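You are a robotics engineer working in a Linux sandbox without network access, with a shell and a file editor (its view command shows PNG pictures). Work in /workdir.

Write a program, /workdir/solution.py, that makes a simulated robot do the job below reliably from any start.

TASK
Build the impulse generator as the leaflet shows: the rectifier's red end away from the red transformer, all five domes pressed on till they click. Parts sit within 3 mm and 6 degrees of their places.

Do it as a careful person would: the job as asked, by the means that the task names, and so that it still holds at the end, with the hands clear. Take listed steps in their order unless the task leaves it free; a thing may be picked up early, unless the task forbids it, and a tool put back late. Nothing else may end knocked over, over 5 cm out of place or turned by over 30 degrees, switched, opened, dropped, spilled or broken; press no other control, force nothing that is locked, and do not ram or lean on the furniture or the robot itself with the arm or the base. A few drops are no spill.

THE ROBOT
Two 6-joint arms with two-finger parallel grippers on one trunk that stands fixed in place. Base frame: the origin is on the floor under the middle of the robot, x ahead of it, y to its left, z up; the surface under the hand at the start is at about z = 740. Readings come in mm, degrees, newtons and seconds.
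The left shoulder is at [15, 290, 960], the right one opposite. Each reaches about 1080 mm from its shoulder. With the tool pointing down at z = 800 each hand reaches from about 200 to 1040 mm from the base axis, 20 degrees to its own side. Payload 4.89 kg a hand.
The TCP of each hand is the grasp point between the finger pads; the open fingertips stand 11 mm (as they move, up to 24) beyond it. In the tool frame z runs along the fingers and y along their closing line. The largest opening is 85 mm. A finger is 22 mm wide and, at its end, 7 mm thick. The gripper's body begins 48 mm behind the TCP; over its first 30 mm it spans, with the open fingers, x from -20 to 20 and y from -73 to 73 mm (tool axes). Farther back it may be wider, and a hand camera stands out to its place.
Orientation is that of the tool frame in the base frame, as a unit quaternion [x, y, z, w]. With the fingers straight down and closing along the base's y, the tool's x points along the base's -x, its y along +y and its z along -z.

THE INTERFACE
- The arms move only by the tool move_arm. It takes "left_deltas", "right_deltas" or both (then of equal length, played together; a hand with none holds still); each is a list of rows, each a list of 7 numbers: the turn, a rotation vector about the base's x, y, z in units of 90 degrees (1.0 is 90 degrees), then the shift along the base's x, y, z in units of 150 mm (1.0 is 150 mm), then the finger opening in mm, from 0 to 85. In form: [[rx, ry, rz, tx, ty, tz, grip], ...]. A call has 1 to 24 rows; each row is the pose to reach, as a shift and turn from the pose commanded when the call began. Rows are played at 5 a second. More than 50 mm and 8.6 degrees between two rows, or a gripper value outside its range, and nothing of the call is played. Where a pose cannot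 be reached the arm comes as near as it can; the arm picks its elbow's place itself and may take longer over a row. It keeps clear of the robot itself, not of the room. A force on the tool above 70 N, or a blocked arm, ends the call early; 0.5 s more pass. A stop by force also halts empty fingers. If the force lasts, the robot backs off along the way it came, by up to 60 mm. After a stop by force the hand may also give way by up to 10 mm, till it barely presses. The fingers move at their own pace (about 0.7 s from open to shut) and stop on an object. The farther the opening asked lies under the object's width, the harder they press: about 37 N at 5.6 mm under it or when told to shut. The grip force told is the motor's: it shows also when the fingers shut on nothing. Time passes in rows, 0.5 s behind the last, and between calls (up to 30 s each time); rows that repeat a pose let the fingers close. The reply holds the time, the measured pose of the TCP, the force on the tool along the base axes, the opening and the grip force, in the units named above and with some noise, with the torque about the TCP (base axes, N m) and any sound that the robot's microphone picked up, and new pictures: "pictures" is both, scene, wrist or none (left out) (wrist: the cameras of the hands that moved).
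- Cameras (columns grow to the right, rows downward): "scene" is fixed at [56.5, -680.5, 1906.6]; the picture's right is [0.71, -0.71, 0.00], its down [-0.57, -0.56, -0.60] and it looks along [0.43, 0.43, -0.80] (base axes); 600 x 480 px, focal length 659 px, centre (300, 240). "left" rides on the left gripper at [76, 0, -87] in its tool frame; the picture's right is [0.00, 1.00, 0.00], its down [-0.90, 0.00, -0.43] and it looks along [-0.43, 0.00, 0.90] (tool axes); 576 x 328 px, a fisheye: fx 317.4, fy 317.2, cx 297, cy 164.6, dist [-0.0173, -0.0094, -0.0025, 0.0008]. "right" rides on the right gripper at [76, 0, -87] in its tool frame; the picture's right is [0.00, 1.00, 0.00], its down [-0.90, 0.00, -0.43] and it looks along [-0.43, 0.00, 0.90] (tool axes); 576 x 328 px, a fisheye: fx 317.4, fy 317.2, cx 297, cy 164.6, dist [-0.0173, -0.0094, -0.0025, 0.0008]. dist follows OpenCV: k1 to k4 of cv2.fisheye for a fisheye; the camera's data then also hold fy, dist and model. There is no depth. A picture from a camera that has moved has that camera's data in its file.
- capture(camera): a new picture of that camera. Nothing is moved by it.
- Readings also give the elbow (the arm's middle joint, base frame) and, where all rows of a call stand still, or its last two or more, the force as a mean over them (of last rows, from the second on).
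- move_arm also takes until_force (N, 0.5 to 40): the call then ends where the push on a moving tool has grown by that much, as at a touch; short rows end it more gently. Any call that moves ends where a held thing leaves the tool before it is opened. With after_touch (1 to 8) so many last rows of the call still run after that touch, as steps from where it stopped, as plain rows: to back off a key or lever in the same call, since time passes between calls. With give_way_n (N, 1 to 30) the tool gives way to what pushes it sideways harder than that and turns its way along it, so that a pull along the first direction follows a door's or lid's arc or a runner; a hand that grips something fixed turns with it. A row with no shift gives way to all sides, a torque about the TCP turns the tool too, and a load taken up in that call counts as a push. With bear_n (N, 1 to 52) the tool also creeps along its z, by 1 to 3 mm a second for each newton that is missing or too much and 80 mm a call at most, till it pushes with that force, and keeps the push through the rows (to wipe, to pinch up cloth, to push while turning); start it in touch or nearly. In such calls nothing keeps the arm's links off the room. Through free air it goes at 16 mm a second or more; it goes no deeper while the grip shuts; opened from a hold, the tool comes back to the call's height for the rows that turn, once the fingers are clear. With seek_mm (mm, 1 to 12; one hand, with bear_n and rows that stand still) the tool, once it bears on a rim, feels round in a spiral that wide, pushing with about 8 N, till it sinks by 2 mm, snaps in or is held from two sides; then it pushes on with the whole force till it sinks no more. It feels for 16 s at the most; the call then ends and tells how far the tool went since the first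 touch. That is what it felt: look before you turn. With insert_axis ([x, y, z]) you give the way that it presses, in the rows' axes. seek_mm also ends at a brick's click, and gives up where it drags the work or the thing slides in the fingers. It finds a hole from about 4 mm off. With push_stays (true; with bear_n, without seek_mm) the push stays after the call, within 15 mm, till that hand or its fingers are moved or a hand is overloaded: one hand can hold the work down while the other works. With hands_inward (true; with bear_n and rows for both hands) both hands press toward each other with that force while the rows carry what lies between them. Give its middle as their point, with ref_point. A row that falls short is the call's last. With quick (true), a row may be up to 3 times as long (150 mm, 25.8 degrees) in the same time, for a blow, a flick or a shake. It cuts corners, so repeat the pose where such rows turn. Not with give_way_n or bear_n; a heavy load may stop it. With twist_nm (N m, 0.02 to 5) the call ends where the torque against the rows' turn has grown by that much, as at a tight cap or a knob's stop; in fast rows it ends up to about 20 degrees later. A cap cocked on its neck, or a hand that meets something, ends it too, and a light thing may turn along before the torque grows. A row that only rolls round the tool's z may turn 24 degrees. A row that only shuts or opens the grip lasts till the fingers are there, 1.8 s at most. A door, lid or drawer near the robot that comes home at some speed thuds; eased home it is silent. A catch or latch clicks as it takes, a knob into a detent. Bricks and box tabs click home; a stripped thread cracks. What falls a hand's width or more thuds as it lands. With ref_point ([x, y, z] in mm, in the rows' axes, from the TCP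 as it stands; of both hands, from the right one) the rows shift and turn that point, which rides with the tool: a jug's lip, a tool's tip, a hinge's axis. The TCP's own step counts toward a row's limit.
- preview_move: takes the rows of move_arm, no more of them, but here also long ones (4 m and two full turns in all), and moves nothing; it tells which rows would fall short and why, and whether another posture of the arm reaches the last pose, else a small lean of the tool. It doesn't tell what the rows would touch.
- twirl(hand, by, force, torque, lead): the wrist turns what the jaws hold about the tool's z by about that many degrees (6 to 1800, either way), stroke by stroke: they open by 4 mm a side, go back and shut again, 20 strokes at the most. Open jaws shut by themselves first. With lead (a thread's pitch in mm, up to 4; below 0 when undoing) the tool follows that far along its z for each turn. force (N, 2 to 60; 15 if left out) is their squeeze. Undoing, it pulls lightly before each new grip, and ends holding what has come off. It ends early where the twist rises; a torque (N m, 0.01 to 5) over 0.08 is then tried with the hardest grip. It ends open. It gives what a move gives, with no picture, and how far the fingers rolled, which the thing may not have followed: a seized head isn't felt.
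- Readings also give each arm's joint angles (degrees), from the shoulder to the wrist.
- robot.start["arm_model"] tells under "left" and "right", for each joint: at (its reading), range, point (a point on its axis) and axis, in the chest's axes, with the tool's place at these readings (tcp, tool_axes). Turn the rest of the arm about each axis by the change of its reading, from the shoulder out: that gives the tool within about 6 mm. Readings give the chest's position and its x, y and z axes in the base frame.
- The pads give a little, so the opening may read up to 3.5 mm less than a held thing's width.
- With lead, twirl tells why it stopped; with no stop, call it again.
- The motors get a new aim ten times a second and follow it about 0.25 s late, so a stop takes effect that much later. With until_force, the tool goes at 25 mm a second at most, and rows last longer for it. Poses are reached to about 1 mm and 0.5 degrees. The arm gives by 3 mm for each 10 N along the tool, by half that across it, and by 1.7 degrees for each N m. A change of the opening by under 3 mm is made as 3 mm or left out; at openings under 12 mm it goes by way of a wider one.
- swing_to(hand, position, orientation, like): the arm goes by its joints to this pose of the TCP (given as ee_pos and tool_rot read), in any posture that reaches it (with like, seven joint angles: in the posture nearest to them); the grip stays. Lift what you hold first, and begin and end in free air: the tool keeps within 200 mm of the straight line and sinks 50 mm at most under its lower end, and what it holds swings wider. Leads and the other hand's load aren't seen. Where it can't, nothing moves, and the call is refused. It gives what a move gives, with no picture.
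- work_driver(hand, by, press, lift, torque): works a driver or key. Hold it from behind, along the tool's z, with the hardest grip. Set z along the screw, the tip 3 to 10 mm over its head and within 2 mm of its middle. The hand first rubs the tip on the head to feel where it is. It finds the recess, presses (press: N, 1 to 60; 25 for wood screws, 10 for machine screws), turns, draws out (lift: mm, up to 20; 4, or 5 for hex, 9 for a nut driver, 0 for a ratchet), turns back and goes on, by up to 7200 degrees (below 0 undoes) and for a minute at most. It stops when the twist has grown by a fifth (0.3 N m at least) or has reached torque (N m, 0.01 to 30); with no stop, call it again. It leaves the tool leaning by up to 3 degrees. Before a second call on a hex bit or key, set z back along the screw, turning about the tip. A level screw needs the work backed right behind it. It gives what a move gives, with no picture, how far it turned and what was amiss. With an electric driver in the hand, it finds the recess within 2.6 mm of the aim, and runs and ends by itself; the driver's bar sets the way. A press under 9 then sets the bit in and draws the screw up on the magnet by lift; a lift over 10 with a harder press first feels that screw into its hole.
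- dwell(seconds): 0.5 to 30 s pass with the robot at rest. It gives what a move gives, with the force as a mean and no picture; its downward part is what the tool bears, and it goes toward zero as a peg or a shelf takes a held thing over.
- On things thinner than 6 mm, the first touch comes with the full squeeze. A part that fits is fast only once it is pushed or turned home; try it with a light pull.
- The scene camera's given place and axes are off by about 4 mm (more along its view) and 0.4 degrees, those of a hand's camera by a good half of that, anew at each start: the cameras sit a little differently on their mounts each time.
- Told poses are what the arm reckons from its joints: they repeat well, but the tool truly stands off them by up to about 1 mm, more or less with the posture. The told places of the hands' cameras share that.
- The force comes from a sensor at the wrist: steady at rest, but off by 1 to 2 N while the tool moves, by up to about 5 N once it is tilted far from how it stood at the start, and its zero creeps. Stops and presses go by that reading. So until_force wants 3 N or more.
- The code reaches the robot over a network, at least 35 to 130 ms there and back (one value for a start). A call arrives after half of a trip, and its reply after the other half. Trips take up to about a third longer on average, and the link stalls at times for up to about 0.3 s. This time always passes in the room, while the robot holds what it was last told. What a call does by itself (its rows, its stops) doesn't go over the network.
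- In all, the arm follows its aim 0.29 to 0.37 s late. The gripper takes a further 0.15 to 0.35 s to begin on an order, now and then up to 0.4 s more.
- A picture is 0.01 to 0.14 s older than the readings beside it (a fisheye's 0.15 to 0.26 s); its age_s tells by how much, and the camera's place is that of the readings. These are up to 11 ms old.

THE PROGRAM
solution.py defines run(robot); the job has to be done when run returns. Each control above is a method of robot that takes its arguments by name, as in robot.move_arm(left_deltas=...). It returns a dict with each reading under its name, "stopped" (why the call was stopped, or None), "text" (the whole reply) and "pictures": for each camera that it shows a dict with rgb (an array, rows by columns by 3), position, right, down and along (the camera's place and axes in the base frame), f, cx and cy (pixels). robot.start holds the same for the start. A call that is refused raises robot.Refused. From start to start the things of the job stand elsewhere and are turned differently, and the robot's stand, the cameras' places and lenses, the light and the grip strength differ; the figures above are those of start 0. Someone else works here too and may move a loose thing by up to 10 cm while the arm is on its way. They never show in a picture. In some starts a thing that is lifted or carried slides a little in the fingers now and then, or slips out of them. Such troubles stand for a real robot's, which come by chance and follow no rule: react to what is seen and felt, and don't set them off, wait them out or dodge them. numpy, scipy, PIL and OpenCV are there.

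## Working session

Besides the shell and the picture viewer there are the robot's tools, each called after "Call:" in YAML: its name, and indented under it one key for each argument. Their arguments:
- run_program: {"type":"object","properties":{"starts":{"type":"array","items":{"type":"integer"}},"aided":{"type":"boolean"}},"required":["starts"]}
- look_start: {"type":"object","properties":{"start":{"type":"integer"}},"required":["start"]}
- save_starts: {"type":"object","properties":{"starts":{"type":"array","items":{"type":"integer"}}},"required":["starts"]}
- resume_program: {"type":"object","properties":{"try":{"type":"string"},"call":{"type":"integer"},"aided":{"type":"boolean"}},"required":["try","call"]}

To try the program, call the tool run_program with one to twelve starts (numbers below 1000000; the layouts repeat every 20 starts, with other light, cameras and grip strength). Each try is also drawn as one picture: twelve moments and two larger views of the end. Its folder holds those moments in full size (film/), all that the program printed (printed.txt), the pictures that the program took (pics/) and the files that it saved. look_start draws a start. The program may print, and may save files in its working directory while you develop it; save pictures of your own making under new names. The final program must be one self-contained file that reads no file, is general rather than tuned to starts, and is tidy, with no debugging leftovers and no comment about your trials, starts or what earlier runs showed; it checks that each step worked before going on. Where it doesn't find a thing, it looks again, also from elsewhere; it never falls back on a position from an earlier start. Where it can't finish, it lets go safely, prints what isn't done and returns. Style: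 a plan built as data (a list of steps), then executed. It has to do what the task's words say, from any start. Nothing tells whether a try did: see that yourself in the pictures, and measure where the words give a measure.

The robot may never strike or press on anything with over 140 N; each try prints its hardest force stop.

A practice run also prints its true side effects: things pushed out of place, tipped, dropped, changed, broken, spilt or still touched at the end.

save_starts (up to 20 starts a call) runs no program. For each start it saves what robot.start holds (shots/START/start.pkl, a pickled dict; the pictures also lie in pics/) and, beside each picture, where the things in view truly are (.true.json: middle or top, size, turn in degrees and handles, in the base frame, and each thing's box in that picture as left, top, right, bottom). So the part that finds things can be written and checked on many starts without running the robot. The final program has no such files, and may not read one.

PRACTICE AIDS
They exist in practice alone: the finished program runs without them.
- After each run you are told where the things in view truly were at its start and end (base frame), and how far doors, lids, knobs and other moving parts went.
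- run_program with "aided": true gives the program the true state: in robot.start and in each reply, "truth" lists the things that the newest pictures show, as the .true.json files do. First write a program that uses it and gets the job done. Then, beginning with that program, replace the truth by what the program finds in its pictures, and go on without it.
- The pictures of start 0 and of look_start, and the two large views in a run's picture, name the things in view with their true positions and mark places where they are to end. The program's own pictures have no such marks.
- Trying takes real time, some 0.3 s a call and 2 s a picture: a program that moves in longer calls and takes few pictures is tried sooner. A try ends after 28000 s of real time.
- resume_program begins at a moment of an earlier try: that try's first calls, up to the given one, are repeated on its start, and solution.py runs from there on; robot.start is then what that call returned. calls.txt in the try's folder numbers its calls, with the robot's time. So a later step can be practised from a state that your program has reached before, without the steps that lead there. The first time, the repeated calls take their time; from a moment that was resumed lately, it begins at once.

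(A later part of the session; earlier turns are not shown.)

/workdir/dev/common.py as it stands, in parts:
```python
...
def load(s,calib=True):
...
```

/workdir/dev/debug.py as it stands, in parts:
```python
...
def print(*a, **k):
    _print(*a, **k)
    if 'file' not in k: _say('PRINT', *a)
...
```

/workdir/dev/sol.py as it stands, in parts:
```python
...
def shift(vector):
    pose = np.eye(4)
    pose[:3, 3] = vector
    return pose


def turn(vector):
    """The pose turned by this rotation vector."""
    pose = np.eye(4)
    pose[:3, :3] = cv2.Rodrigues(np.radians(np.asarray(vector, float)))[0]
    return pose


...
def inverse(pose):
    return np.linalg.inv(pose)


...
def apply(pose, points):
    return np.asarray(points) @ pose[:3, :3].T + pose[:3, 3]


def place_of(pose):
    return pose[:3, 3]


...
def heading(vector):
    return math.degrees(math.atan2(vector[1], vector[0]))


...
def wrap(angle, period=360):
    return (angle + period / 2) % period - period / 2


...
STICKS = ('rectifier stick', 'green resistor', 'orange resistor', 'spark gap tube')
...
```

```bash
cd /workdir && cat dev/debug.py dev/lb.py dev/t_stuck.py dev/mk.sh dev/ev.sh dev/common.py; ls runs | tail -30; ls shots | head -30
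```

```text
# ================= development only
import pickle, time, traceback
_S = dict(robot=None, truth={}, log=[], calls=0, t=0.0, pics=0, ims=[])
_out = open('log.txt', 'w')
def _say(*a):
    print(f"[{_S['calls']} {_S['t']:.0f}s]", *a, file=_out, flush=True)
_print = print
def print(*a, **k):
    _print(*a, **k)
    if 'file' not in k: _say('PRINT', *a)
class _Robot:
    def __init__(s, r): s.r = r; s.start = r.start; s.Refused = r.Refused
    def __getattr__(s, name):
        def call(**k):
            rep = getattr(s.r, name)(**k); _S['calls'] += 1; _S['t'] = rep.get('time_s', _S['t'])
            t = rep.get('truth')
            if t: _S['truth'] = t['things'] if isinstance(t, dict) else t
            txt = rep['text']
            odd = [l for l in txt.splitlines() if l.startswith('heard') or 'out of reach' in l]
            if odd or (rep.get('stopped') and 'until_force' not in k): _say('   !', rep.get('stopped'), *odd)
            if rep.get('stopped') and 'until_force' in k and 'grown' not in str(rep.get('stopped')) and _S.get('st') != str(rep['stopped'])[:12]:
                _S['st'] = str(rep['stopped'])[:12]; _say('   stop text:', rep['stopped'])
            return rep
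        return call
def _err(name, pose):
    c = [t for t in _S['truth'] if t['name'] == name]
    if not c: return ''
    m = apply(pose, SHAPES[name].middle); t = min(c, key=lambda t: length(m - t['centre']))
    yaw = wrap(heading(pose[:3, 2]) - t['yaw'], 180) if name in STICKS else wrap(heading(pose[:3, 0]) - t['yaw'], 90) * (name != DOME)
    tilt = math.degrees(math.asin(abs(pose[2, 2]))) if name in STICKS else math.degrees(math.acos(min(1, pose[2, 2])))
    return f"err {(m - t['centre']).round(1)} yaw {yaw:.1f} tilt {tilt:.1f}/{t['tilt']}"
def _crop(pic, things, text, half=130, sc=1.5):
    u0 = pic.project(np.mean([t.middle for t in things], 0)); M = np.array([[sc, 0, sc * (half - u0[0])], [0, sc, sc * (half - u0[1])]])
    im = cv2.warpAffine(np.ascontiguousarray(pic.data['rgb'][..., ::-1]), M, (int(2 * half * sc),) * 2, flags=cv2.INTER_CUBIC)
    for k, t in enumerate(things):
        for _, c in Match(t.shape, [pic], [o for o in things if o is not t and o.name != 'socket']).curves(t.pose):
            for u in pic.project(apply(t.pose, c[:, :3])):
                q = np.round((u - u0 + half) * sc).astype(int)
                if 0 <= q.min() and q.max() < len(im): im[q[1], q[0]] = (255, 0, 255) if k == 0 else (0, 0, 255)
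    cv2.putText(im, f"{_S['calls']} {text}", (3, 12), 0, .42, (0, 255, 255), 1)
    cv2.imwrite(f"ov_{_S['calls']:04d}_{text.split()[0]}.jpg", im, [1, 92])
def _keep(tag, pics, **k):
    _S['log'].append(dict(tag=tag, call=_S['calls'], truth=_S['truth'], pics=[dict(n=p.n, side=p.side, data={a: b for a, b in p.data.items() if a != 'rgb'}, tool=p.tool, opening=p.opening, mount=p.camera.mount.copy(), gains=p.camera.gains) for p in pics], **k))
def _wrap(cls, name):
    def deco(f):
        old = getattr(cls, name)
        setattr(cls, name, lambda *a, **k: f(old, *a, **k))
    return deco
def _tp(tool):
    yaw, off = yaw_and_swing(tool); return f"{place_of(tool).round(1)} yaw {yaw:.0f} off {length(off):.0f}"
@_wrap(Hand, 'look')
def _(old, h, *g):
    p = old(h, *g); p.n = _S['calls']; p.side = h.side; return p
@_wrap(Hand, 'feel')
def _(old, h, goal, force, step):
    r = old(h, goal, force, step)
    if r: _say(f"   touch {(place_of(h.tool) - place_of(goal)).round(1)} from goal, F {h.reading('wrist_force')} open {h.opening}")
    return r
@_wrap(Builder, 'take_stock')
def _(old, b, pics, known=None):
    t0 = time.process_time(); old(b, pics, known)
    _keep('stock', pics, known=known and [(t.name, t.pose) for t in known], loose=[(t.name, t.pose) for t in b.bench.loose], built=[(t.name, t.pose) for t in b.bench.built], fixed={k: getattr(b.bench, k) and getattr(b.bench, k).pose for k in ('plate', 'leaflet', 'rack')}, table=b.bench.table)
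    _say(f"stock {len(b.bench.loose)}/{b.bench.wanted.total()} cpu {time.process_time() - t0:.0f} plate {place_of(b.bench.plate.pose).round(1)}", [(t.name[:5], *t.middle.round().astype(int).tolist()) for t in b.bench.loose])
@_wrap(Builder, 'look_closely')
def _(old, b, t, pics):
    before = t.pose
    try: old(b, t, pics)
    finally:
        _keep('close', pics, name=t.name, before=before, pose=t.pose)
        _say(f"  close {t.name} {t.middle.round(1)} moved {length(place_of(t.pose) - place_of(before)):.1f} like {b.bench.match(t, pics).likeness(t.pose):.2f}", _err(t.name, t.pose))
        _crop(pics[-1], [t], 'close ' + t.name, *((130, 1.5) if t.fallen else (65, 3)))
@_wrap(Builder, 'pick')
def _(old, b, t, goals):
    h = old(b, t, goals)
    _say(f"  picked {t.name} by {h.side} {_tp(h.tool)} open {h.opening} hold {place_of(h.hold).round(1)}" if h else f"  no grip for {t.name}")
    return h
@_wrap(Builder, 'check_hold')
def _(old, b, h, pic):
    before = h.hold
    try: return old(b, h, pic)
    finally:
        d = h.hold @ inverse(before); now = pic.tool @ h.hold; m = Match(h.load.shape, [pic])
        _keep('hold', [pic], name=h.load.name, before=before, hold=h.hold)
        _say(f"  hold {h.load.name} shift {(apply(h.hold, h.load.shape.middle) - apply(before, h.load.shape.middle)).round(1)} turn {rotation_vector(d).round(1)} like {m.likeness(now):.2f} open {h.opening}", _err(h.load.name, now), '| before', _err(h.load.name, pic.tool @ before))
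        _S['pic'] = pic
        _crop(pic, [Thing(h.load.name, now)], 'hold ' + h.load.name)
@_wrap(Builder, 'lower')
def _(old, b, h, tool, leeway):
    r = old(b, h, tool, leeway); _say(f"  lower {h.load.name} -> {r} at {_tp(tool)} part {apply(tool @ h.hold, h.load.shape.middle).round(1)}"); return r
@_wrap(Builder, 'sits')
def _(old, b, step, pics):
    bases = b.bench.bases(step.posts); seat = seat_on(step.part, bases); r = old(b, step, pics)
    t = (b.bench.bridges[step.posts] if step.part in STICKS else b.bench.towers[step.posts[0]][-1]) if r else Thing(step.part, seat)
    _keep('sits', pics, name=step.part, seat=seat, pose=t.pose, ok=r, bases=[(x.name, x.pose) for x in bases], built=[(x.name, x.pose) for x in b.bench.built])
    _say(f"  sits {r} off seat {(place_of(t.pose) - place_of(seat)).round(1)} like {Match(t.shape, pics).likeness(t.pose):.2f}", _err(t.name, t.pose))
    _crop(pics[-1], [t], 'sits ' + t.name, 100, 2); return r
@_wrap(Builder, 'carry_out')
def _(old, b, step):
    _say('STEP', step, f'cpu {time.process_time():.0f}'); return old(b, step)
_run = run
def run(robot):
    try: _run(_Robot(robot))
    except Exception: print(traceback.format_exc()[-1500:])
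    finally:
        _say('END', f'cpu {time.process_time():.0f}'); pickle.dump(_S['log'], open('log.pkl', 'wb')); _print('calls', _S['calls'], 'time', _S['t'])
import os, random
_N = int(os.getcwd().rsplit('start', 1)[1]) if 'start' in os.getcwd() and os.getcwd().rsplit('start', 1)[1].isdigit() else -1
_say('start', _N, os.getcwd())
def _drop(b, h, goal, rng):
    """carry toward goal and open the fingers on the way"""
    up = at_height(h.aim, CRUISE); h.move(up)
    n = max(3, math.ceil(length(place_of(goal) - place_of(up)) / 45)); k = rng.randrange(1, n)
    goal = shift(place_of(goal) - place_of(up)) @ up
    rows = [[0, 0, 0, *((place_of(goal) - place_of(up)) * (i + 1) / n / 150), h.grip if i < k - 2 else 60] for i in range(n)]
    h.reply = h.robot.move_arm(**{f'{h.side}_deltas': np.array(rows, float).tolist()}); h.aim = h.tool; h.grip = 60.
    h.set_grip(60); _say('NOTE dropped', h.load.name); h.load = None
@_wrap(Builder, 'hand_over')
def _(old, b, h, pitch):
    _say(f'NOTE hand_over {h.load.name} from {h.side} pitch {pitch:.0f}'); r = old(b, h, pitch); _say('NOTE taken over'); return r
def _topple(b, t, rng):
    """let a part fall from a leaning hand over a free place"""
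    goals = b.bench.parking(t); h = b.pick(t, goals)
    if not h: return
    tool = b.plan_release(h, goals).tool; h.move(*b.route(h, at_height(tool, CRUISE)))
    yaw = h.wrist(tool)[1] + rng.uniform(-40, 40)
    h.move(tool_pose((*place_of(tool)[:2], TABLE + (90 if t.name in COLUMNS else 125)), yaw, -40 if t.name in COLUMNS else -65), rest=2)
    h.set_grip(70); t.pose = shift((*place_of(h.tool @ h.hold)[:2], TABLE)); b.bench.loose.append(Thing('tail resistor', t.pose)); h.load = None; _say('NOTE dropped', t.name); h.move(at_height(tool, CRUISE))
if 1000 <= _N < 2000:
    def _run(robot):
        b = Builder(robot); b.set_up(); rng = random.Random(_N)
        for name in (CUP, DOME, CUP, DOME):
            try: _topple(b, rng.choice([t for t in b.bench.loose if t.name == name]), rng)
            except Setback as x: _say('NOTE', x); break
        b.bench.loose = [t for t in b.bench.loose if t.name != 'tail resistor'] + [t for t in b.bench.loose if t.name == 'tail resistor'][:1]
        for _ in range(3):
            try:
                b.free_hands(); b.take_stock(b.sweep(), b.bench.loose); fallen = [t for t in b.bench.loose if t.fallen]
                _say('NOTE fallen', [(t.name, _err(t.name, t.pose)) for t in fallen])
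                if not fallen: break
                for t in fallen: b.move_aside(t)
            except Setback as x: print(x)
        b.withdraw()
if 2000 <= _N < 3000:
    _rng = random.Random(_N); _S['drops'] = set(_rng.sample(range(18), 3)); _S['fetches'] = 0
    @_wrap(Builder, 'fetch')
    def _(old, b, name, goals):
        h = old(b, name, goals); _S['fetches'] += 1
        if _S['fetches'] - 1 in _S['drops']:
            goal = b.plan_release(h, goals).tool; up = at_height(h.aim, CRUISE); share = _rng.choice((0, 0, .3, .6))
            h.move(at_height(up, CRUISE - _rng.uniform(0, 60) * (share == 0)))
            if share: h.move(*b.route(h, between(up, at_height(goal, CRUISE), share)))
            g = h.grip; h.set_grip(g + 14); h.set_grip(g); _say('NOTE dropped', name, share); raise Setback('injected drop')
        return h
from common import *
class R: pass
def builder(run,k):
    L=[x for x in pickle.load(open(f'/workdir/runs/{run}/log.pkl','rb')) if x['tag']=='stock']; e=L[k]; F=e['fixed']
    B=Bench(Thing('plate',F['plate']),e['table'],Thing('leaflet',F['leaflet']),None if F['rack'] is None else Thing('rack',F['rack']))
    for n,p in e['built']:
        if n in('socket','transformer'): continue
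        if n in STICKS: B.add(Thing(n,p),min(TRACKS,key=lambda t:length((apply(F['plate'],(post(t[0])+post(t[1]))/2)-place_of(p))[:2])))
        else: B.add(Thing(n,p),(min(POSTS,key=lambda c:length((place_of(B.towers[c][0].pose)-place_of(p))[:2])),))
    B.loose=[Thing(*x) for x in e['loose']]
    r=R(); r.start=pickle.load(open('/workdir/shots/0/start.pkl','rb')); b=Builder(r); b.bench=B
    for h in b.hands: h.aim=h.home
    return b,e,len(L)
from lb import *
for run,name,ks in (('015_start2019','rectifier stick',(0,1,3,-1)),('015_start2013','spark gap tube',(3,-1))):
  for k in ks:
    b,e,n=builder(run,k); B=b.bench; t=[t for t in B.loose if t.name==name][0]
    print(run,k,n,'call',e['call'],t.middle.round(1),'in plate',apply(inverse(B.plate.pose),t.middle).round(1),'heading %.0f tilt %.1f'%(heading(t.pose[:3,2]),math.degrees(math.asin(t.pose[2,2]))))
    T=B.finished_towers()
    for lab,extra,goals in (('now',(),None),('towers',T,None),('now+park',(),B.parking(t))):
        c=choose_grip(b.hands,t,B.room([t],extra),goals); print('   ',lab,round(c.cost,1),c.hand and (c.hand.side,c.opening,place_of(c.tool).round(),np.round(yaw_and_swing(c.tool)[0]),yaw_and_swing(c.tool)[1].round()))
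#!/bin/bash
cd /workdir; cat src/*.py > solution.py; [ "$1" = final ] || cat dev/debug.py >> solution.py
python -c "import ast;ast.parse(open('solution.py').read())" && python -m pyflakes solution.py 2>/dev/null | grep -v "redefinition of unused '_'"; true
#!/bin/bash
# events of note in the runs that match
for d in /workdir/runs/$1*; do [ -f $d/log.pkl ] || continue; echo "== $(basename $d) $(tail -1 $d/log.txt)"; python - $d/log.txt <<'P'
import sys,re
for l in open(sys.argv[1]):
    l=l.rstrip(); show='PRINT' in l or '-> False' in l or 'no grip' in l or ('!' in l and 'snap' not in l) or 'NOTE' in l
    m=re.search(r'moved ([\d.]+) like ([\d.]+)',l); show|=bool(m and (float(m[1])>6 or float(m[2])<.45))
    m=re.search(r'hold .* shift \[(.*?)\] turn \[(.*?)\] like ([\d.]+)',l); show|=bool(m and (max(abs(float(x)) for x in m[1].split())>2.3 or max(abs(float(x)) for x in m[2].split())>5 or float(m[3])<.45))
    m=re.search(r'sits (\w+).* like ([\d.]+)',l); show|=bool(m and m[1]=='True' and float(m[2])<.4)
    m=re.search(r'stock (\d+)/(\d+)',l); show|=bool(m and m[1]!=m[2])
    if show and 'is built' not in l: print(l[:215] if 'stock' not in l else l[:40])
P
done
import sys,glob,pickle,os,time,types
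import numpy as np, cv2
src=''.join(open(f).read() for f in sorted(glob.glob('/workdir/src/*.py')))
if open('/workdir/dev/sol.py').read()!=src: open('/workdir/dev/sol.py','w').write(src)
os.environ['OMP_NUM_THREADS']='1'; cv2.setNumThreads(1); np.set_printoptions(suppress=True,linewidth=200)
sys.path.insert(0,'/workdir/dev')
from sol import *
def load(s,calib=True):
    f=[x for x in glob.glob(f'/workdir/runs/00[678]_start{s}/data.pkl')][0]
    d=pickle.load(open(f,'rb')); cams={k:Camera() for k in('left','right')}
    for e in d['log']: e['pic']=Picture(e['data'],cams[e['side']],e['tool'],e['opening'])
    for k,c in cams.items(): c.balance([e['pic'] for e in d['log'] if e['side']==k and e['tag']=='survey'])
    d['cams']=cams; d['survey']=[e['pic'] for e in d['log'] if e['tag']=='survey']
    if calib:
        c=pickle.load(open('/workdir/dev/calib.pkl','rb'))[s]
        d['plate']=c['plate']
        for k in cams: cams[k].mount=c[k]
    return d
def true_pose(t):
    c=np.array(t['centre'],float)
    if t['size'][0]>90:
        return shift(c)@turn(Z*t['yaw'])@turn(Y*90)
    return shift((c[0],c[1],740))@turn(Z*t['yaw'])
def crop(pic,shape,pose,half=60,sc=3,text='',ctr=None):
    u0=pic.project(apply(pose,[0,0,(shape.top+shape.foot)/2]) if ctr is None else ctr); M=np.array([[sc,0,sc*(half-u0[0])],[0,sc,sc*(half-u0[1])]])
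    im=cv2.warpAffine(np.ascontiguousarray(pic.data['rgb'][...,::-1]),M,(int(2*half*sc),)*2,flags=cv2.INTER_CUBIC)
    for u in pic.project(apply(pose,np.vstack([np.zeros((0,6))]+[c for _,c in Match(shape,[pic]).curves(pose)])[:,:3])):
        q=np.round((u-u0+half)*sc).astype(int)
        if 0<=q.min() and q.max()<len(im): im[q[1]:q[1]+2,q[0]:q[0]+2]=(255,0,255)
    cv2.putText(im,text,(3,12),0,.42,(0,255,255),1); return im
def sheet(ims,cols,name='/workdir/pics/m.png'):
    ims=list(ims)
    while len(ims)%cols: ims.append(ims[0]*0)
    cv2.imwrite(name,np.vstack([np.hstack(ims[i:i+cols]) for i in range(0,len(ims),cols)]))
010_start30
010_start31
010_start32
010_start34
011_start1002
011_start1006
011_start1009
011_start1010
011_start42
011_start46
011_start49
011_start50
012_start1003
012_start1005
012_start1007
012_start1008
013_start1003
013_start1005
013_start1007
013_start1011
014_start1012
014_start1014
014_start1015
014_start1016
015_start2001
015_start2004
015_start2013
015_start2017
015_start2018
015_start2019
0
1
10
11
12
13
14
15
16
17
18
19
2
3
4
5
6
7
8
9
```

```bash
cd /workdir && cat src/10_picture.py src/30_fit.py
```

```text
# ------------------------------------------------------------------ pictures

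TABLE_TINT = np.exp([-0.40, 0.0, -0.18])    # the table's red, green and blue in white light
PAINTS = {                                  # ranges of hue, saturation and value
    'table': ((125, 175), (0.19, 0.55), (12, 300)),
    'grey': ((0, 360), (-1, 0.17), (45, 300)),
    'black': ((0, 360), (-1, 0.2), (-9, 105)),
    'yellow': ((35, 64), (0.45, 2), (45, 300)),
    'brass': ((30, 62), (0.19, 0.68), (45, 300)),
    'pale brass': ((22, 64), (0.12, 0.6), (60, 300)),
    'glass': ((0, 360), (-1, 0.24), (55, 300)),
    'blue': ((195, 240), (0.35, 2), (25, 300)),
    'red': ((-20, 9), (0.4, 2), (35, 300)),
    'brown': ((-25, 20), (0.13, 0.75), (15, 190)),
    'orange': ((10, 27), (0.45, 2), (60, 300)),
    'green': ((120, 143), (0.38, 2), (35, 300)),
    'wood': ((20, 42), (0.33, 0.75), (35, 300)),
}


class Camera:
    """What is learnt about a hand's camera: its mount's error and its colour cast."""

    def __init__(self):
        self.mount = np.zeros(6)
        self.gains = np.ones(3, np.float32)

    def balance(self, pictures):
        pixels = np.concatenate([p.smooth[::3, ::3].reshape(-1, 3) for p in pictures]) + 4
        tint = pixels / pixels[:, 1:2]
        table = ((tint[:, 0] > 0.55) & (tint[:, 0] < 0.83) & (tint[:, 2] > 0.68)
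                 & (tint[:, 2] < 0.95) & (pixels[:, 1] > 40) & (pixels[:, 1] < 170))
        if table.any():
            self.gains = (TABLE_TINT / np.median(tint[table], axis=0)).astype(np.float32)


class Picture:
    """A fisheye picture from a hand, with the tool's pose and opening at that time."""

    def __init__(self, data, camera, tool, opening):
        self.data, self.camera, self.tool, self.opening = data, camera, tool, opening
        self.paints = {}
        self.smooth = cv2.GaussianBlur(data['rgb'].astype(np.float32), (0, 0), 0.7)
        left, _, right = np.linalg.svd(np.array([data['right'], data['down'], data['along']]).T)
        self.told = shift(data['position'])
        self.told[:3, :3] = left @ right

    @property
    def pose(self):
        return self.told @ nudge(self.camera.mount)

    def project(self, points):
        data = self.data
        x, y, z = np.moveaxis(apply(inverse(self.pose), points), -1, 0)
        radius = np.hypot(x, y) + 1e-9
        angle = np.arctan2(radius, z)
        scale = angle * np.polyval([*data['dist'][::-1], 1], angle * angle) / radius
        return np.stack([data['cx'] + data['f'] * scale * x,
                         data['cy'] + data['fy'] * scale * y], -1)

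    def shows(self, points, pixels=None):
        """Which points lie inside the picture and not behind the fingers."""
        pixels = self.project(points) if pixels is None else pixels
        inside = ((pixels > 4) & (pixels < np.array(self.smooth.shape[1::-1]) - 5)).all(-1)
        gripper = Gripper(self.tool, self.opening)
        inside[inside] = ~gripper.hides(points[inside], place_of(self.pose))
        return inside

    def colours(self, pixels):
        return sample(self.smooth, pixels) * self.camera.gains

    @cached_property
    def grain(self):
        """At each pixel, the edge's direction (its angle doubled), whatever its contrast."""
        dx, dy = (cv2.Sobel(self.smooth, -1, k, 1 - k, scale=1 / 8) for k in (1, 0))
        xx, xy, yy = (dx * dx).sum(2), (dx * dy).sum(2), (dy * dy).sum(2)
        return np.dstack([xx - yy, 2 * xy]) / (xx + yy + 6.0 ** 2)[..., None]

    def covered(self, things):
        """Which pixels these things take up."""
        mask = np.zeros(self.smooth.shape[:2], np.uint8)
        for thing in things:
            cv2.fillConvexPoly(mask, cv2.convexHull(np.int32(self.project(thing.hull))), 1)
        return mask > 0

    def paint(self, name):
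        """For each pixel, how well it fits this paint (0 to 255); 'edges' counts as one."""
        if name == 'edges':
            return (255 * length(self.grain)).astype(np.uint8)
        if name not in self.paints:
            hue, saturation, value = cv2.split(
                cv2.cvtColor(self.smooth * self.camera.gains + 4, cv2.COLOR_RGB2HSV))
            (hue_from, hue_to), (pale, deep), (dark, bright) = PAINTS[name]
            middle, half = (hue_from + hue_to) / 2, (hue_to - hue_from) / 2
            inside = [(half - np.abs(wrap(hue - middle))) / 6 if half < 180 else 1 + 0 * hue,
                      (saturation - pale) / 0.07, (deep - saturation) / 0.07,
                      (value - dark) / 16, (bright - value) / 16]
            self.paints[name] = (255 * np.clip(np.min(inside, axis=0) + 0.5, 0, 1)).astype(np.uint8)
        return self.paints[name]


def sample(image, pixels):
    """The image's values at these places, between its pixels too."""
    grid = pixels.reshape(-1, pixels.shape[-2], 2).astype(np.float32)
    values = cv2.remap(image, grid, None, cv2.INTER_LINEAR, borderMode=cv2.BORDER_REPLICATE)
    return values.reshape(pixels.shape[:-1] + image.shape[2:])

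# ------------------------------------------------------------------ fitting a shape to pictures

IN_PLACE = np.zeros((1, 3))


def grid(reach, step, axes=(X, Y)):
    steps = np.arange(-reach, reach + step / 2, step)
    return np.array(list(itertools.product(steps, repeat=len(axes)))) @ np.array(axes)


def outline_in(picture, curves, pose):
    """The curves' pixels and their normals in the picture."""
    pixels = picture.project(apply(pose, curves[:, :3]))
    along = unit(picture.project(apply(pose, curves[:, :3] + 0.1 * curves[:, 3:])) - pixels)
    return pixels, along[:, ::-1] * (-1, 1)


def find_edges(picture, pixels, normals, reach):
    """Seeks an edge across each point; gives where it lies and how much to trust it."""
    steps = np.arange(-reach - 1, reach + 1.01, 0.25)
    colours = picture.colours(pixels[:, None] + steps[:, None] * normals[:, None])
    slope, steps = length(colours[:, 4:] - colours[:, :-4]), steps[3:-3]
    before, here, after = slope[:, :-2], slope[:, 1:-1], slope[:, 2:]
    merit = (here >= before) * (here > after) * here * np.exp(-0.5 * (steps / reach) ** 2)
    rows, peak = np.arange(len(pixels)), merit.argmax(1)
    before, here, after = before[rows, peak], here[rows, peak], after[rows, peak]
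    offset = steps[peak] + 0.125 * (before - after) / np.minimum(before - 2 * here + after, -1e-6)
    trust = (merit[rows, peak] > 0) * here ** 2 / (here ** 2 + 10.0 ** 2)
    return pixels + np.clip(offset, -reach - 1, reach + 1)[:, None] * normals, trust


class Match:
    """Compares a shape with pictures, in which other things may hide it."""

    def __init__(self, shape, pictures, others=()):
        self.shape, self.pictures, self.others = shape, pictures, others

    def seen(self, picture, points):
        shown = picture.shows(points)
        for other in self.others:
            shown &= ~other.hides(points, place_of(picture.pose))
        return shown

    def curves(self, pose):
        """Each picture that shows some of the shape's edges, with these in the shape's frame."""
        for picture in self.pictures:
            curves = self.shape.edges(apply(inverse(pose), place_of(picture.pose)))
            curves = curves[self.seen(picture, apply(pose, curves[:, :3]))]
            if len(curves):
                yield picture, curves

    def edge_scores(self, pose, offsets=IN_PLACE):
        """For each shift of the pose, how well the pictures' edges follow the shape's (-1 to 1)."""
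        total, count = np.zeros(len(offsets)), 0
        for picture, curves in self.curves(pose):
            x, y = outline_in(picture, curves, pose)[1].T
            pixels = picture.project(apply(pose, curves[:, :3]) + offsets[:, None])
            grain = sample(picture.grain, pixels)
            total += grain[..., 0] @ (x * x - y * y) + grain[..., 1] @ (2 * x * y)
            count += len(curves)
        return total / max(count, 40)

    def paint_scores(self, pose, offsets=IN_PLACE):
        """For each shift, how well the shape's paints are borne out (0 to 1)."""
        values = {paint: [np.full((len(offsets), 3), 0.2)] for paint in self.shape.paints}
        for picture in self.pictures:
            eye = apply(inverse(pose), place_of(picture.pose))
            points, paints = self.shape.patches(eye, pose[2, :3])
            points = apply(pose, points)
            shown = self.seen(picture, points)
            for paint in set(paints[shown]):
                pixels = picture.project(points[shown & (paints == paint)] + offsets[:, None])
                values[paint].append(sample(picture.paint(paint), pixels) / 255)
        shares = np.array([np.hstack(found).mean(1) for found in values.values()])
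        return (shares.min(0) + shares.mean(0)) / 2

    def scores(self, pose, offsets=IN_PLACE):
        edges = np.maximum(self.edge_scores(pose, offsets), 0)
        return np.sqrt(edges * self.paint_scores(pose, offsets))

    def likeness(self, pose):
        return self.scores(pose)[0]

    def search(self, poses, offsets):
        """The best of these poses, each tried with all the shifts."""
        scores = np.array([self.scores(pose, offsets) for pose in poses])
        which, offset = np.unravel_index(scores.argmax(), scores.shape)
        return shift(offsets[offset]) @ poses[which]

    def refine(self, pose, give, frame=None, reaches=(3, 2, 1.5, 1.5), cameras=()):
        """Draws the shape's edges onto those of the pictures.

        give holds how far the pose may be off: three shifts and three turns in the frame's axes
        (the shape's own by default). The mounts of the given cameras are corrected along with it.
        """
        frame = pose if frame is None else frame
        give = np.r_[give, np.tile((2, 2, 2, 0.3, 0.3, 0.3), len(cameras))]
        values = np.concatenate([np.zeros(6), *(camera.mount for camera in cameras)])
        free, rest = np.flatnonzero(give), inverse(frame) @ pose

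        def posed(trial):
            for camera, mount in zip(cameras, trial[6:].reshape(-1, 6)):
                camera.mount = mount
            return frame @ nudge(trial) @ rest

        def misses(trial, pairs):
            now = posed(trial)
            return np.concatenate([((picture.project(apply(now, points)) - found) * normals).sum(1)
                                   for picture, points, normals, found, _ in pairs])

        for reach in reaches:
            now, pairs = posed(values), []
            for picture, curves in self.curves(now):
                pixels, normals = outline_in(picture, curves, now)
                pairs.append((picture, curves[:, :3], normals,
                              *find_edges(picture, pixels, normals, reach)))
            if not pairs:
                break
            trust, miss = np.concatenate([pair[4] for pair in pairs]), misses(values, pairs)
            slopes = np.column_stack([misses(values + 0.01 * np.eye(len(values))[k], pairs) - miss
                                      for k in free]) / 0.01
            step, stiffness = np.zeros(len(free)), give[free] ** -2.0
            for width in np.geomspace(reach, max(reach / 4, 0.45), 6):
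                weights = trust / (1 + ((miss + slopes @ step) / width) ** 2)
                step = -np.linalg.solve(slopes.T @ (weights[:, None] * slopes) + np.diag(stiffness),
                                        slopes.T @ (weights * miss) + stiffness * values[free])
            values[free] += step
        return posed(values)
```

```bash
cd /workdir && ls shots/19 shots/19/pics 2>/dev/null; ls runs/015_start2019 | head -20; cat runs/015_start2019/log.txt | cut -c1-260 | head -60; python - <<'E'
import json,glob
print(open(glob.glob('/workdir/shots/19/**/*scene*.true.json',recursive=True)[0]).read()[:1500])
E
```

```text
shots/19:
pics
start.pkl

shots/19/pics:
000_left.json
000_left.png
000_left.true.json
000_right.json
000_right.png
000_right.true.json
000_scene.json
000_scene.png
000_scene.true.json
calls.txt
film.png
log.pkl
log.txt
ov_0049_close.jpg
ov_0056_hold.jpg
ov_0068_close.jpg
ov_0074_hold.jpg
ov_0085_close.jpg
ov_0091_hold.jpg
ov_0099_sits.jpg
ov_0101_close.jpg
ov_0107_hold.jpg
ov_0115_sits.jpg
ov_0118_close.jpg
ov_0124_hold.jpg
ov_0132_sits.jpg
ov_0135_close.jpg
ov_0141_hold.jpg
ov_0149_sits.jpg
[0 0s] start 2019 /workdir/runs/015_start2019
[45 110s] stock 18/18 cpu 53 plate [745.2 -40.9 754. ] [('yello', 874, 192, 787), ('blue ', 1004, 303, 787), ('suppo', 790, 198, 787), ('tail ', 583, 210, 787), ('conne', 698, 171, 757), ('conne', 596, -26, 757), ('conne', 845, 301, 757), ('conne', 962, 185, 7
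[45 110s] STEP fit the support insulator at brown cpu 61
[49 149s]   close green resistor [ 864.9 -116.4  749. ] moved 1.6 like 0.65 err [-0.1 -0.4  0. ] yaw 0.1 tilt 0.0/90
[54 161s]   picked green resistor by right [ 864.6 -116.2  766.8] yaw 79 off 0 open 18.1 hold [ 0.1  0.  17.8]
[56 166s]   hold green resistor shift [-0.2  0.4 -0.2] turn [-0. -0. -0.] like 0.55 open 18.1 err [-0.1  0.1  0.2] yaw 0.3 tilt 0.1/90 | before err [-0.  -0.2 -0. ] yaw 0.3 tilt 0.1/90
[60 176s]    stop text: stopped in row 10 (right hand): the force on the tool changed by as much as was asked; the commanded pose now lies on the row's line, as far along as the tool got
[60 176s]    touch [-0.1  0.1 11.9] from goal, F [-0.2  0.3  0.5] open 18.1
[61 177s]   lower green resistor -> True at [581.1  66.3 766.6] yaw 30 off 0 part [581.   66.6 749. ]
[68 191s]   close spark gap tube [ 699.6 -222.4  749. ] moved 0.3 like 0.66 err [ 0.6 -0.4  0. ] yaw -0.1 tilt 0.0/126
[72 202s]   picked spark gap tube by right [ 690.9 -217.9  770.9] yaw -3 off 12 open 17.0 hold [-8.9 -0.  22.3]
[74 206s]   hold spark gap tube shift [-0.1  0.7 -0. ] turn [-0.  0. -0.] like 0.54 open 17.0 err [ 0.1  0.5 -0.1] yaw 0.1 tilt 0.1/145 | before err [-0.  -0.2 -0.2] yaw 0.1 tilt 0.1/145
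[78 216s]    touch [ 0.4 -0.1 12.6] from goal, F [ 0.6 -0.1  0.4] open 17.0
[79 217s]   lower spark gap tube -> True at [ 572.  -386.5  771. ] yaw 0 off 6 part [ 581.  -383.5  749. ]
[85 229s]   close support insulator [790.6 197.4 787. ] moved 0.3 like 0.51 err [ 0.6 -0.6  0. ] yaw -1.3 tilt 0.0/0
[89 237s]   picked support insulator by left [790.6 197.2 814.8] yaw 0 off 0 open 37.7 hold [-0.3  0.  74.8]
[91 242s]   hold support insulator shift [ 0.  -0.2 -0.2] turn [ 0.  -0.  -0.9] like 0.78 open 37.7 err [ 0.3 -0.2  0.3] yaw -0.8 tilt 0.4/0 | before err [ 0.4 -0.1  0.1] yaw -1.7 tilt 0.4/0
[95 248s]    touch [ 0.3  0.  12.3] from goal, F [-0.9  0.2  0.6] open 37.7
[96 249s]   lower support insulator -> True at [795.  -40.5 834.6] yaw -36 off 0 part [794.8 -40.6 807. ]
[99 254s]   sits True off seat [-0.2  0.   0. ] like 0.46 err [-0.5 -0.6  0. ] yaw 0.0 tilt 0.0/0
[99 254s] STEP fit the blue capacitor at blue cpu 88
[101 259s]   close blue capacitor [1003.4  302.8  787. ] moved 0.6 like 0.83 err [ 0.4 -0.2  0. ] yaw -0.3 tilt 0.0/0
[105 268s]   picked blue capacitor by left [1003.   303.   815.2] yaw -10 off 16 open 35.5 hold [20.5 -0.  72.4]
[107 274s]   hold blue capacitor shift [ 0.   0.1 -0.1] turn [-0.3  0.  -1.1] like 0.79 open 35.5 err [ 0.  -0.4  0.4] yaw 1.0 tilt 0.1/0 | before err [ 0.  -0.5  0.3] yaw -0.1 tilt 0.1/0
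[111 281s]    touch [ 0.4  0.1 12.3] from goal, F [-1.5  0.3  2.1] open 35.5
[112 282s]   lower blue capacitor -> True at [ 794.1 -145.6  835.1] yaw -40 off 16 part [ 794.5 -145.7  807. ]
[115 286s]   sits True off seat [ 0.5 -0.3  0. ] like 0.76 err [-0.1 -0.   0. ] yaw 1.0 tilt 0.0/0
[115 286s] STEP fit the tail resistor at white cpu 90
[118 298s]   close tail resistor [582.8 210.  787. ] moved 0.2 like 0.71 err [-0.2 -0.   0. ] yaw -2.2 tilt 0.0/0
[122 306s]   picked tail resistor by right [583.7 210.  814.8] yaw 50 off 0 open 33.3 hold [ 0.9 -0.  74.8]
[124 311s]   hold tail resistor shift [-0.2  0.4 -0.1] turn [-0.  -0.  -0.8] like 0.71 open 33.3 err [-0.3  0.1  0.6] yaw -1.3 tilt 0.1/0 | before err [-0.5 -0.4  0.5] yaw -2.1 tilt 0.1/0
[128 318s]    touch [ 0.2  0.3 12.4] from goal, F [-0.2 -0.4  0.5] open 33.3
[129 319s]   lower tail resistor -> True at [ 690.1 -145.8  834.7] yaw 4 off 0 part [ 689.7 -145.4  807. ]
[132 323s]   sits True off seat [0.3 0.1 0. ] like 0.72 err [-0.  -0.3  0. ] yaw -2.0 tilt 0.0/0
[132 323s] STEP fit the yellow capacitor at yellow cpu 92
[135 332s]   close yellow capacitor [874.7 191.7 787. ] moved 0.2 like 0.53 err [ 0.7 -0.3  0. ] yaw 0.2 tilt 0.0/0
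[139 341s]   picked yellow capacitor by left [874.8 191.3 815.4] yaw 10 off 0 open 35.5 hold [ 0.   0.  75.4]
[141 346s]   hold yellow capacitor shift [-0.2 -0.3 -0.2] turn [ 0.  -0.  -0.7] like 0.75 open 35.5 err [ 0.5 -0.8  0.4] yaw 0.9 tilt 0.0/0 | before err [ 0.5 -0.5  0.2] yaw 0.2 tilt 0.0/0
[145 352s]    touch [ 0.4 -0.6 12.2] from goal, F [-1.6  0.9  0.4] open 35.5
[146 353s]   lower yellow capacitor -> True at [689.8 -40.2 835.2] yaw -41 off 0 part [689.8 -40.6 807. ]
[149 358s]   sits True off seat [0.3 0.1 0. ] like 0.47 err [ 0.1 -0.5  0. ] yaw 1.0 tilt 0.0/0
[149 358s] STEP fit the connecting cup at red cpu 94
[151 365s]   close connecting cup [646.5 333.1 757. ] moved 0.3 like 0.62 err [0.5 0.1 0. ] yaw 0.1 tilt 0.0/0
[156 377s] PRINT fit the connecting cup at red: the fingers missed the connecting cup
[187 425s]   sits False off seat [0. 0. 0.] like 0.00 err [  97.1 -106.8  104.6] yaw 27.0 tilt 0.0/0
[194 470s] stock 14/14 cpu 191 plate [745.2 -40.9 754. ] [('conne', 698, 170, 757), ('conne', 596, -26, 757), ('green', 581, 66, 749), ('spark', 581, -388, 750), ('conne', 845, 301, 757), ('orang', 572, -101, 749), ('conne', 962, 184, 757), ('recti', 796, 0, 7
[197 508s]   close connecting cup [663.5 258.2 757. ] moved 0.2 like 0.68 err [0.5 0.2 0. ] yaw -1.0 tilt 0.0/0
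[201 518s]   picked connecting cup by left [663.2 257.9 767.8] yaw -10 off 0 open 41.4 hold [-0.3 -0.  27.8]
[203 522s]    ! None heard: thud
[204 524s] NOTE dropped connecting cup 0
[204 524s] PRINT fit the connecting cup at red: injected drop
[235 570s]   sits False off seat [0. 0. 0.] like 0.00 err [  97.1 -106.8  104.6] yaw 27.0 tilt 0.0/0
[242 618s] stock 14/14 cpu 159 plate [745.2 -40.9 754. ] [('conne', 698, 171, 757), ('conne', 596, -26, 757), ('recti', 796, 0, 763), ('green', 582, 67, 750), ('spark', 582, -387, 750), ('conne', 845, 301, 757), ('conne', 962, 185, 757), ('orang', 571, -101, 7
[245 656s]   close connecting cup [675.9 304.4 758.2] moved 0.2 like 0.64 err [-0.1 -0.6  1.2] yaw -0.2 tilt 0.1/0
[249 666s]   picked connecting cup by left [675.8 304.4 769. ] yaw -10 off 0 open 41.4 hold [-0.1 -0.  27.8]
[251 670s]   hold connecting cup shift [-0.1 -0.3 -0. ] turn [-0.  0. -0.] like 0.72 open 41.4 err [ 0.  -0.2  0.7] yaw -0.1 tilt 0.1/0 | before err [-0.   0.1  0.7] yaw -0.1 tilt 0.1/0
[255 677s]    touch [-0.  -0.  13.6] from goal, F [-1.7  0.6  1.2] open 41.4
[256 678s]   lower connecting cup -> True at [795.1  64.6 872.4] yaw -11 off 0 part [795.3  64.3 861.6]
[259 682s]   sits True off seat [0.6 0.4 0. ] like 0.62 err [ 0.9 -0.3 -0.4] yaw 0.0 tilt 0.0/0
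[259 682s] STEP fit the connecting cup at brown cpu 490
{"time_s": 0.0, "things": [{"name": "support insulator", "centre": [790.0, 198.0, 787.0], "size": [40.0, 40.0, 94.0], "yaw": -53.0, "tilt": 0, "foot_top_z": [740.0, 834.0], "box": [315, 158, 328, 194]}, {"name": "blue capacitor", "centre": [1003.0, 303.0, 787.0], "size": [40.0, 40.0, 94.0], "yaw": 119.0, "tilt": 0, "foot_top_z": [740.0, 834.0], "box": [373, 126, 389, 160]}, {"name": "tail resistor", "centre": [583.0, 210.0, 787.0], "size": [40.0, 40.0, 94.0], "yaw": -133.0, "tilt": 0, "foot_top_z": [740.0, 834.0], "box": [231, 169, 248, 205]}, {"name": "yellow capacitor", "centre": [874.0, 192.0, 787.0], "size": [40.0, 40.0, 94.0], "yaw": 140.0, "tilt": 0, "foot_top_z": [740.0, 834.0], "box": [343, 155, 360, 190]}, {"name": "connecting cup", "centre": [646.0, 333.0, 757.0], "size": [42.0, 42.0, 34.0], "yaw": 88.0, "tilt": 0, "foot_top_z": [740.0, 774.0], "box": [246, 158, 262, 174]}, {"name": "connecting cup", "centre": [698.0, 171.0, 757.0], "size": [42.0, 42.0, 34.0], "yaw": 153.0, "tilt": 0, "foot_top_z": [740.0, 774.0], "box": [280, 189, 294, 207]}, {"name": "connecting cup", "centre": [962.0, 185.0, 757.0], "size": [42.0, 42.0, 34.0], "yaw": -86.0, "tilt": 0, "foot_top_z": [740.0, 774.0], "box": [375, 170, 392, 187]}, {"name": "connecting cup", "centre": [596.0, -26.0, 757.0], "size": [42.0, 42.0, 34.0], "yaw": -163.0, "tilt": 0, "foot_top_z": [740.0, 774.0], "box": [257, 248, 276, 269]}, {"name": "connecting cup", "centre": [845.0, 301.0, 757.0], "size": [42.0, 42.0, 34
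```

Call:
look_start:
  start: 19

```text
time_s: 0.0
left_ee_pos: [481.7, 286.8, 1097.4]
left_tool_rot: [0.0, 1.0, 0.0, 0.0]
left_wrist_force: [0.0, 0.0, 0.0]
left_moment: [0.0, 0.0, 0.0]
left_grip_width: 85.2
left_grip_force: 0.0
left_joint angles: [-0.1, -9.3, 0.0, 105.2, 95.9, 90.0, -0.2]
left_elbow: [-9.0, 413.1, 1378.8]
right_ee_pos: [612.9, -199.6, 1071.1]
right_tool_rot: [0.001, 1.0, 0.0, 0.0]
right_wrist_force: [0.0, 0.0, 0.0]
right_moment: [0.0, 0.0, 0.0]
right_grip_width: 85.2
right_grip_force: 0.0
right_joint angles: [8.7, 12.7, 0.0, 86.4, 99.0, 90.0, 8.8]
right_elbow: [151.0, -399.0, 1375.1]
chest position: [0.0, 0.2, 960.1]
chest axes: [[1.0, -0.0004, 0.0], [0.0004, 1.0, 0.0], [0.0, 0.0, 1.0]]
pictures: runs/016_start19/pics/000_scene.png, runs/016_start19/pics/000_right.png, runs/016_start19/pics/000_left.png
```

View /workdir/runs/016_start19/pics/000_scene.png

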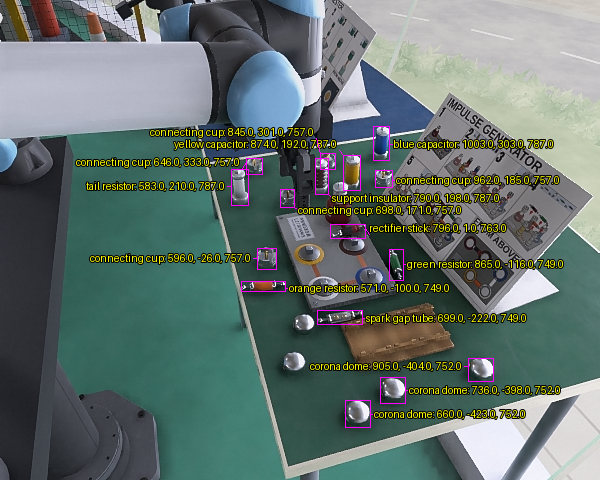

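```bash
cd /workdir && cat > dev/t_lay.py <<'E'
from common import *
import json
for s in range(20):
    T={}
    for c in ('scene','left','right'):
        for t in json.load(open(f'/workdir/shots/{s}/pics/000_{c}.true.json'))['things']: T[(t['name'],tuple(t['centre']))]=t
    T=list(T.values())
    pl=[t for t in T if 'plate' in t['name'] or 'base' in t['name']]
    if s==0: print(sorted({t['name'] for t in T}))
    out=[]
    P=pl[0]; F=shift(P['centre'])@turn(Z*P['yaw'])
    for t in T:
        if t['name'] in STICKS:
            l=apply(inverse(F),t['centre']); out.append(f"{t['name'][:5]} ({l[0]:.0f},{l[1]:.0f},z{t['centre'][2]:.0f}) h{wrap(t['yaw']-P['yaw'],180):.0f} t{t['tilt']}"+(' ON' if abs(l[0])<100 and abs(l[1])<155 else ''))
    print(s,P['centre'],P['yaw'],' | '.join(out))
E
cd dev && python t_lay.py
```

```text
['blue capacitor', 'connecting cup', 'corona dome', 'green resistor', 'orange resistor', 'rectifier stick', 'spark gap tube', 'support insulator', 'tail resistor', 'yellow capacitor']Traceback (most recent call last):
  File "/workdir/dev/t_lay.py", line 11, in <module>
    P=pl[0]; F=shift(P['centre'])@turn(Z*P['yaw'])
      ~~^^^
IndexError: list index out of range
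```

```bash
cd /workdir && cat > dev/t_lay.py <<'E'
from common import *
import json
C=pickle.load(open('/workdir/dev/calib.pkl','rb'))
for s in range(20):
    T={}
    for c in ('scene','left','right'):
        for t in json.load(open(f'/workdir/shots/{s}/pics/000_{c}.true.json'))['things']: T[(t['name'],tuple(t['centre']))]=t
    T=list(T.values())
    out=[]
    F=C[s]['plate']; F=getattr(F,'pose',F); yaw=heading(F[:3,0])
    for t in T:
        if t['name'] in STICKS:
            l=apply(inverse(F),t['centre']); out.append(f"{t['name'][:5]} ({l[0]:.0f},{l[1]:.0f},z{t['centre'][2]:.0f}) h{wrap(t['yaw']-yaw,180):.0f}"+(' ON' if abs(l[0])<100 and abs(l[1])<155 else ''))
    print(s,place_of(F).round(),round(yaw),' | '.join(out))
E
cd dev && python t_lay.py; python t_stuck.py
```

```text
0 [695. -91. 754.] 0 recti (-190,-233,z749) h-87 | green (-136,65,z749) h64 | spark (80,-142,z763) h-10 ON | orang (-84,-280,z749) h90
1 [ 695. -140.  754.] 0 recti (73,-395,z749) h70 | green (-57,-414,z749) h-31 | spark (-138,-246,z749) h49 | orang (1,-99,z763) h-78 ON
2 [595. -90. 754.] 0 recti (-13,-143,z763) h-43 ON | green (-174,-160,z749) h77 | spark (-86,-51,z763) h-31 ON | orang (63,-388,z749) h-84
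3 [ 544. -140.  754.] 0 recti (9,-137,z763) h-70 ON | green (80,33,z763) h-67 ON | spark (11,-407,z749) h13 | orang (-95,-265,z749) h88
4 [695.  10. 754.] 0 recti (22,-170,z749) h-8 | green (-33,-336,z749) h-2 | spark (98,-256,z766) h90 | orang (-3,-55,z763) h78 ON
5 [545. -90. 754.] 0 recti (108,29,z759) h17 | green (-26,-145,z763) h-20 ON | spark (71,-374,z749) h-23 | orang (-137,-210,z749) h-47
6 [646.  10. 754.] 0 recti (-170,-78,z749) h-67 | green (-86,-238,z749) h82 | spark (11,-144,z763) h56 ON | orang (88,-80,z763) h-59 ON
7 [596.  60. 754.] 0 recti (53,-182,z749) h-5 | green (-38,-351,z749) h-36 | spark (125,38,z749) h-56 | orang (114,-324,z749) h-0
8 [ 595. -140.  754.] 0 recti (83,-422,z749) h-15 | green (-38,-65,z763) h5 ON | spark (164,15,z749) h-86 | orang (-176,-78,z749) h-55
9 [ 645. -140.  754.] 0 recti (70,-250,z766) h90 | green (68,-392,z749) h87 | spark (-106,-188,z749) h-6 | orang (7,-97,z763) h76 ON
10 [545.  10. 754.] 0 recti (-4,54,z763) h80 ON | green (42,-271,z757) h-29 | spark (60,-54,z763) h26 ON | orang (-191,-265,z749) h60
11 [645.  59. 754.] 0 recti (126,-86,z753) h36 | green (-59,-42,z763) h24 ON | spark (110,-143,z758) h9 | orang (-75,-402,z749) h-24
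12 [645.   9. 754.] 0 recti (-76,-289,z749) h89 | green (-43,-180,z749) h6 | spark (19,-77,z763) h61 ON | orang (-5,12,z765) h-1 ON
13 [ 594. -141.  754.] 0 recti (-128,-55,z753) h-11 | green (-77,-222,z753) h22 | spark (110,-64,z758) h5 | orang (-1,-319,z749) h3
14 [694.  59. 754.] 0 recti (-162,-394,z749) h-55 | green (-20,-92,z763) h-87 ON | spark (9,-10,z763) h-70 ON | orang (-133,-227,z749) h1
15 [695. -91. 754.] 0 recti (-123,-120,z753) h-33 | green (-12,-9,z763) h70 ON | spark (-94,-190,z749) h61 | orang (183,-311,z749) h-80
16 [595.  10. 754.] 0 recti (-167,-261,z749) h72 | green (-164,-10,z749) h18 | spark (34,-145,z763) h-25 ON | orang (-171,-84,z749) h-34
17 [695. -40. 754.] 0 recti (-110,-39,z758) h-26 | green (-186,-150,z749) h-73 | spark (68,-37,z763) h2 ON | orang (199,-248,z749) h17
18 [545.  10. 754.] 0 recti (-13,88,z763) h46 ON | green (-24,-33,z763) h84 ON | spark (-128,-24,z749) h80 | orang (190,-316,z749) h18
19 [745. -40. 754.] 0 recti (51,41,z763) h9 ON | green (120,-76,z749) h79 | spark (-46,-182,z749) h-3 | orang (-174,-60,z749) h-9
015_start2019 0 9 call 45 [795.7   0.6 761.7] in plate [50.6 41.5  7.7] heading 10 tilt -5.1
    now 30.0 None
    towers 30.0 None
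    now+park 30.0 None
015_start2019 1 9 call 194 [796.4  -0.  762.2] in plate [51.3 40.8  8.2] heading 8 tilt -4.1
    now 30.0 None
    towers 30.0 None
    now+park 30.0 None
015_start2019 3 9 call 326 [795.9  -0.  762.5] in plate [50.8 40.8  8.5] heading 8 tilt -4.4
    now 30.0 None
    towers 30.0 None
    now+park 30.0 None
015_start2019 -1 9 call 817 [796.3   0.2 762.4] in plate [51.2 41.1  8.4] heading 8 tilt -4.7
    now 30.0 None
    towers 30.0 None
    now+park 30.0 None
015_start2013 3 8 call 430 [ 537.7 -213.4  763. ] in plate [-57.8 -73.1   9. ] heading -169 tilt 1.2
    now 30.0 None
    towers 30.0 None
    now+park 30.0 None
015_start2013 -1 8 call 777 [ 537.7 -213.7  762.6] in plate [-57.7 -73.4   8.6] heading -169 tilt 1.4
    now 30.0 None
    towers 30.0 None
    now+park 30.0 None
```

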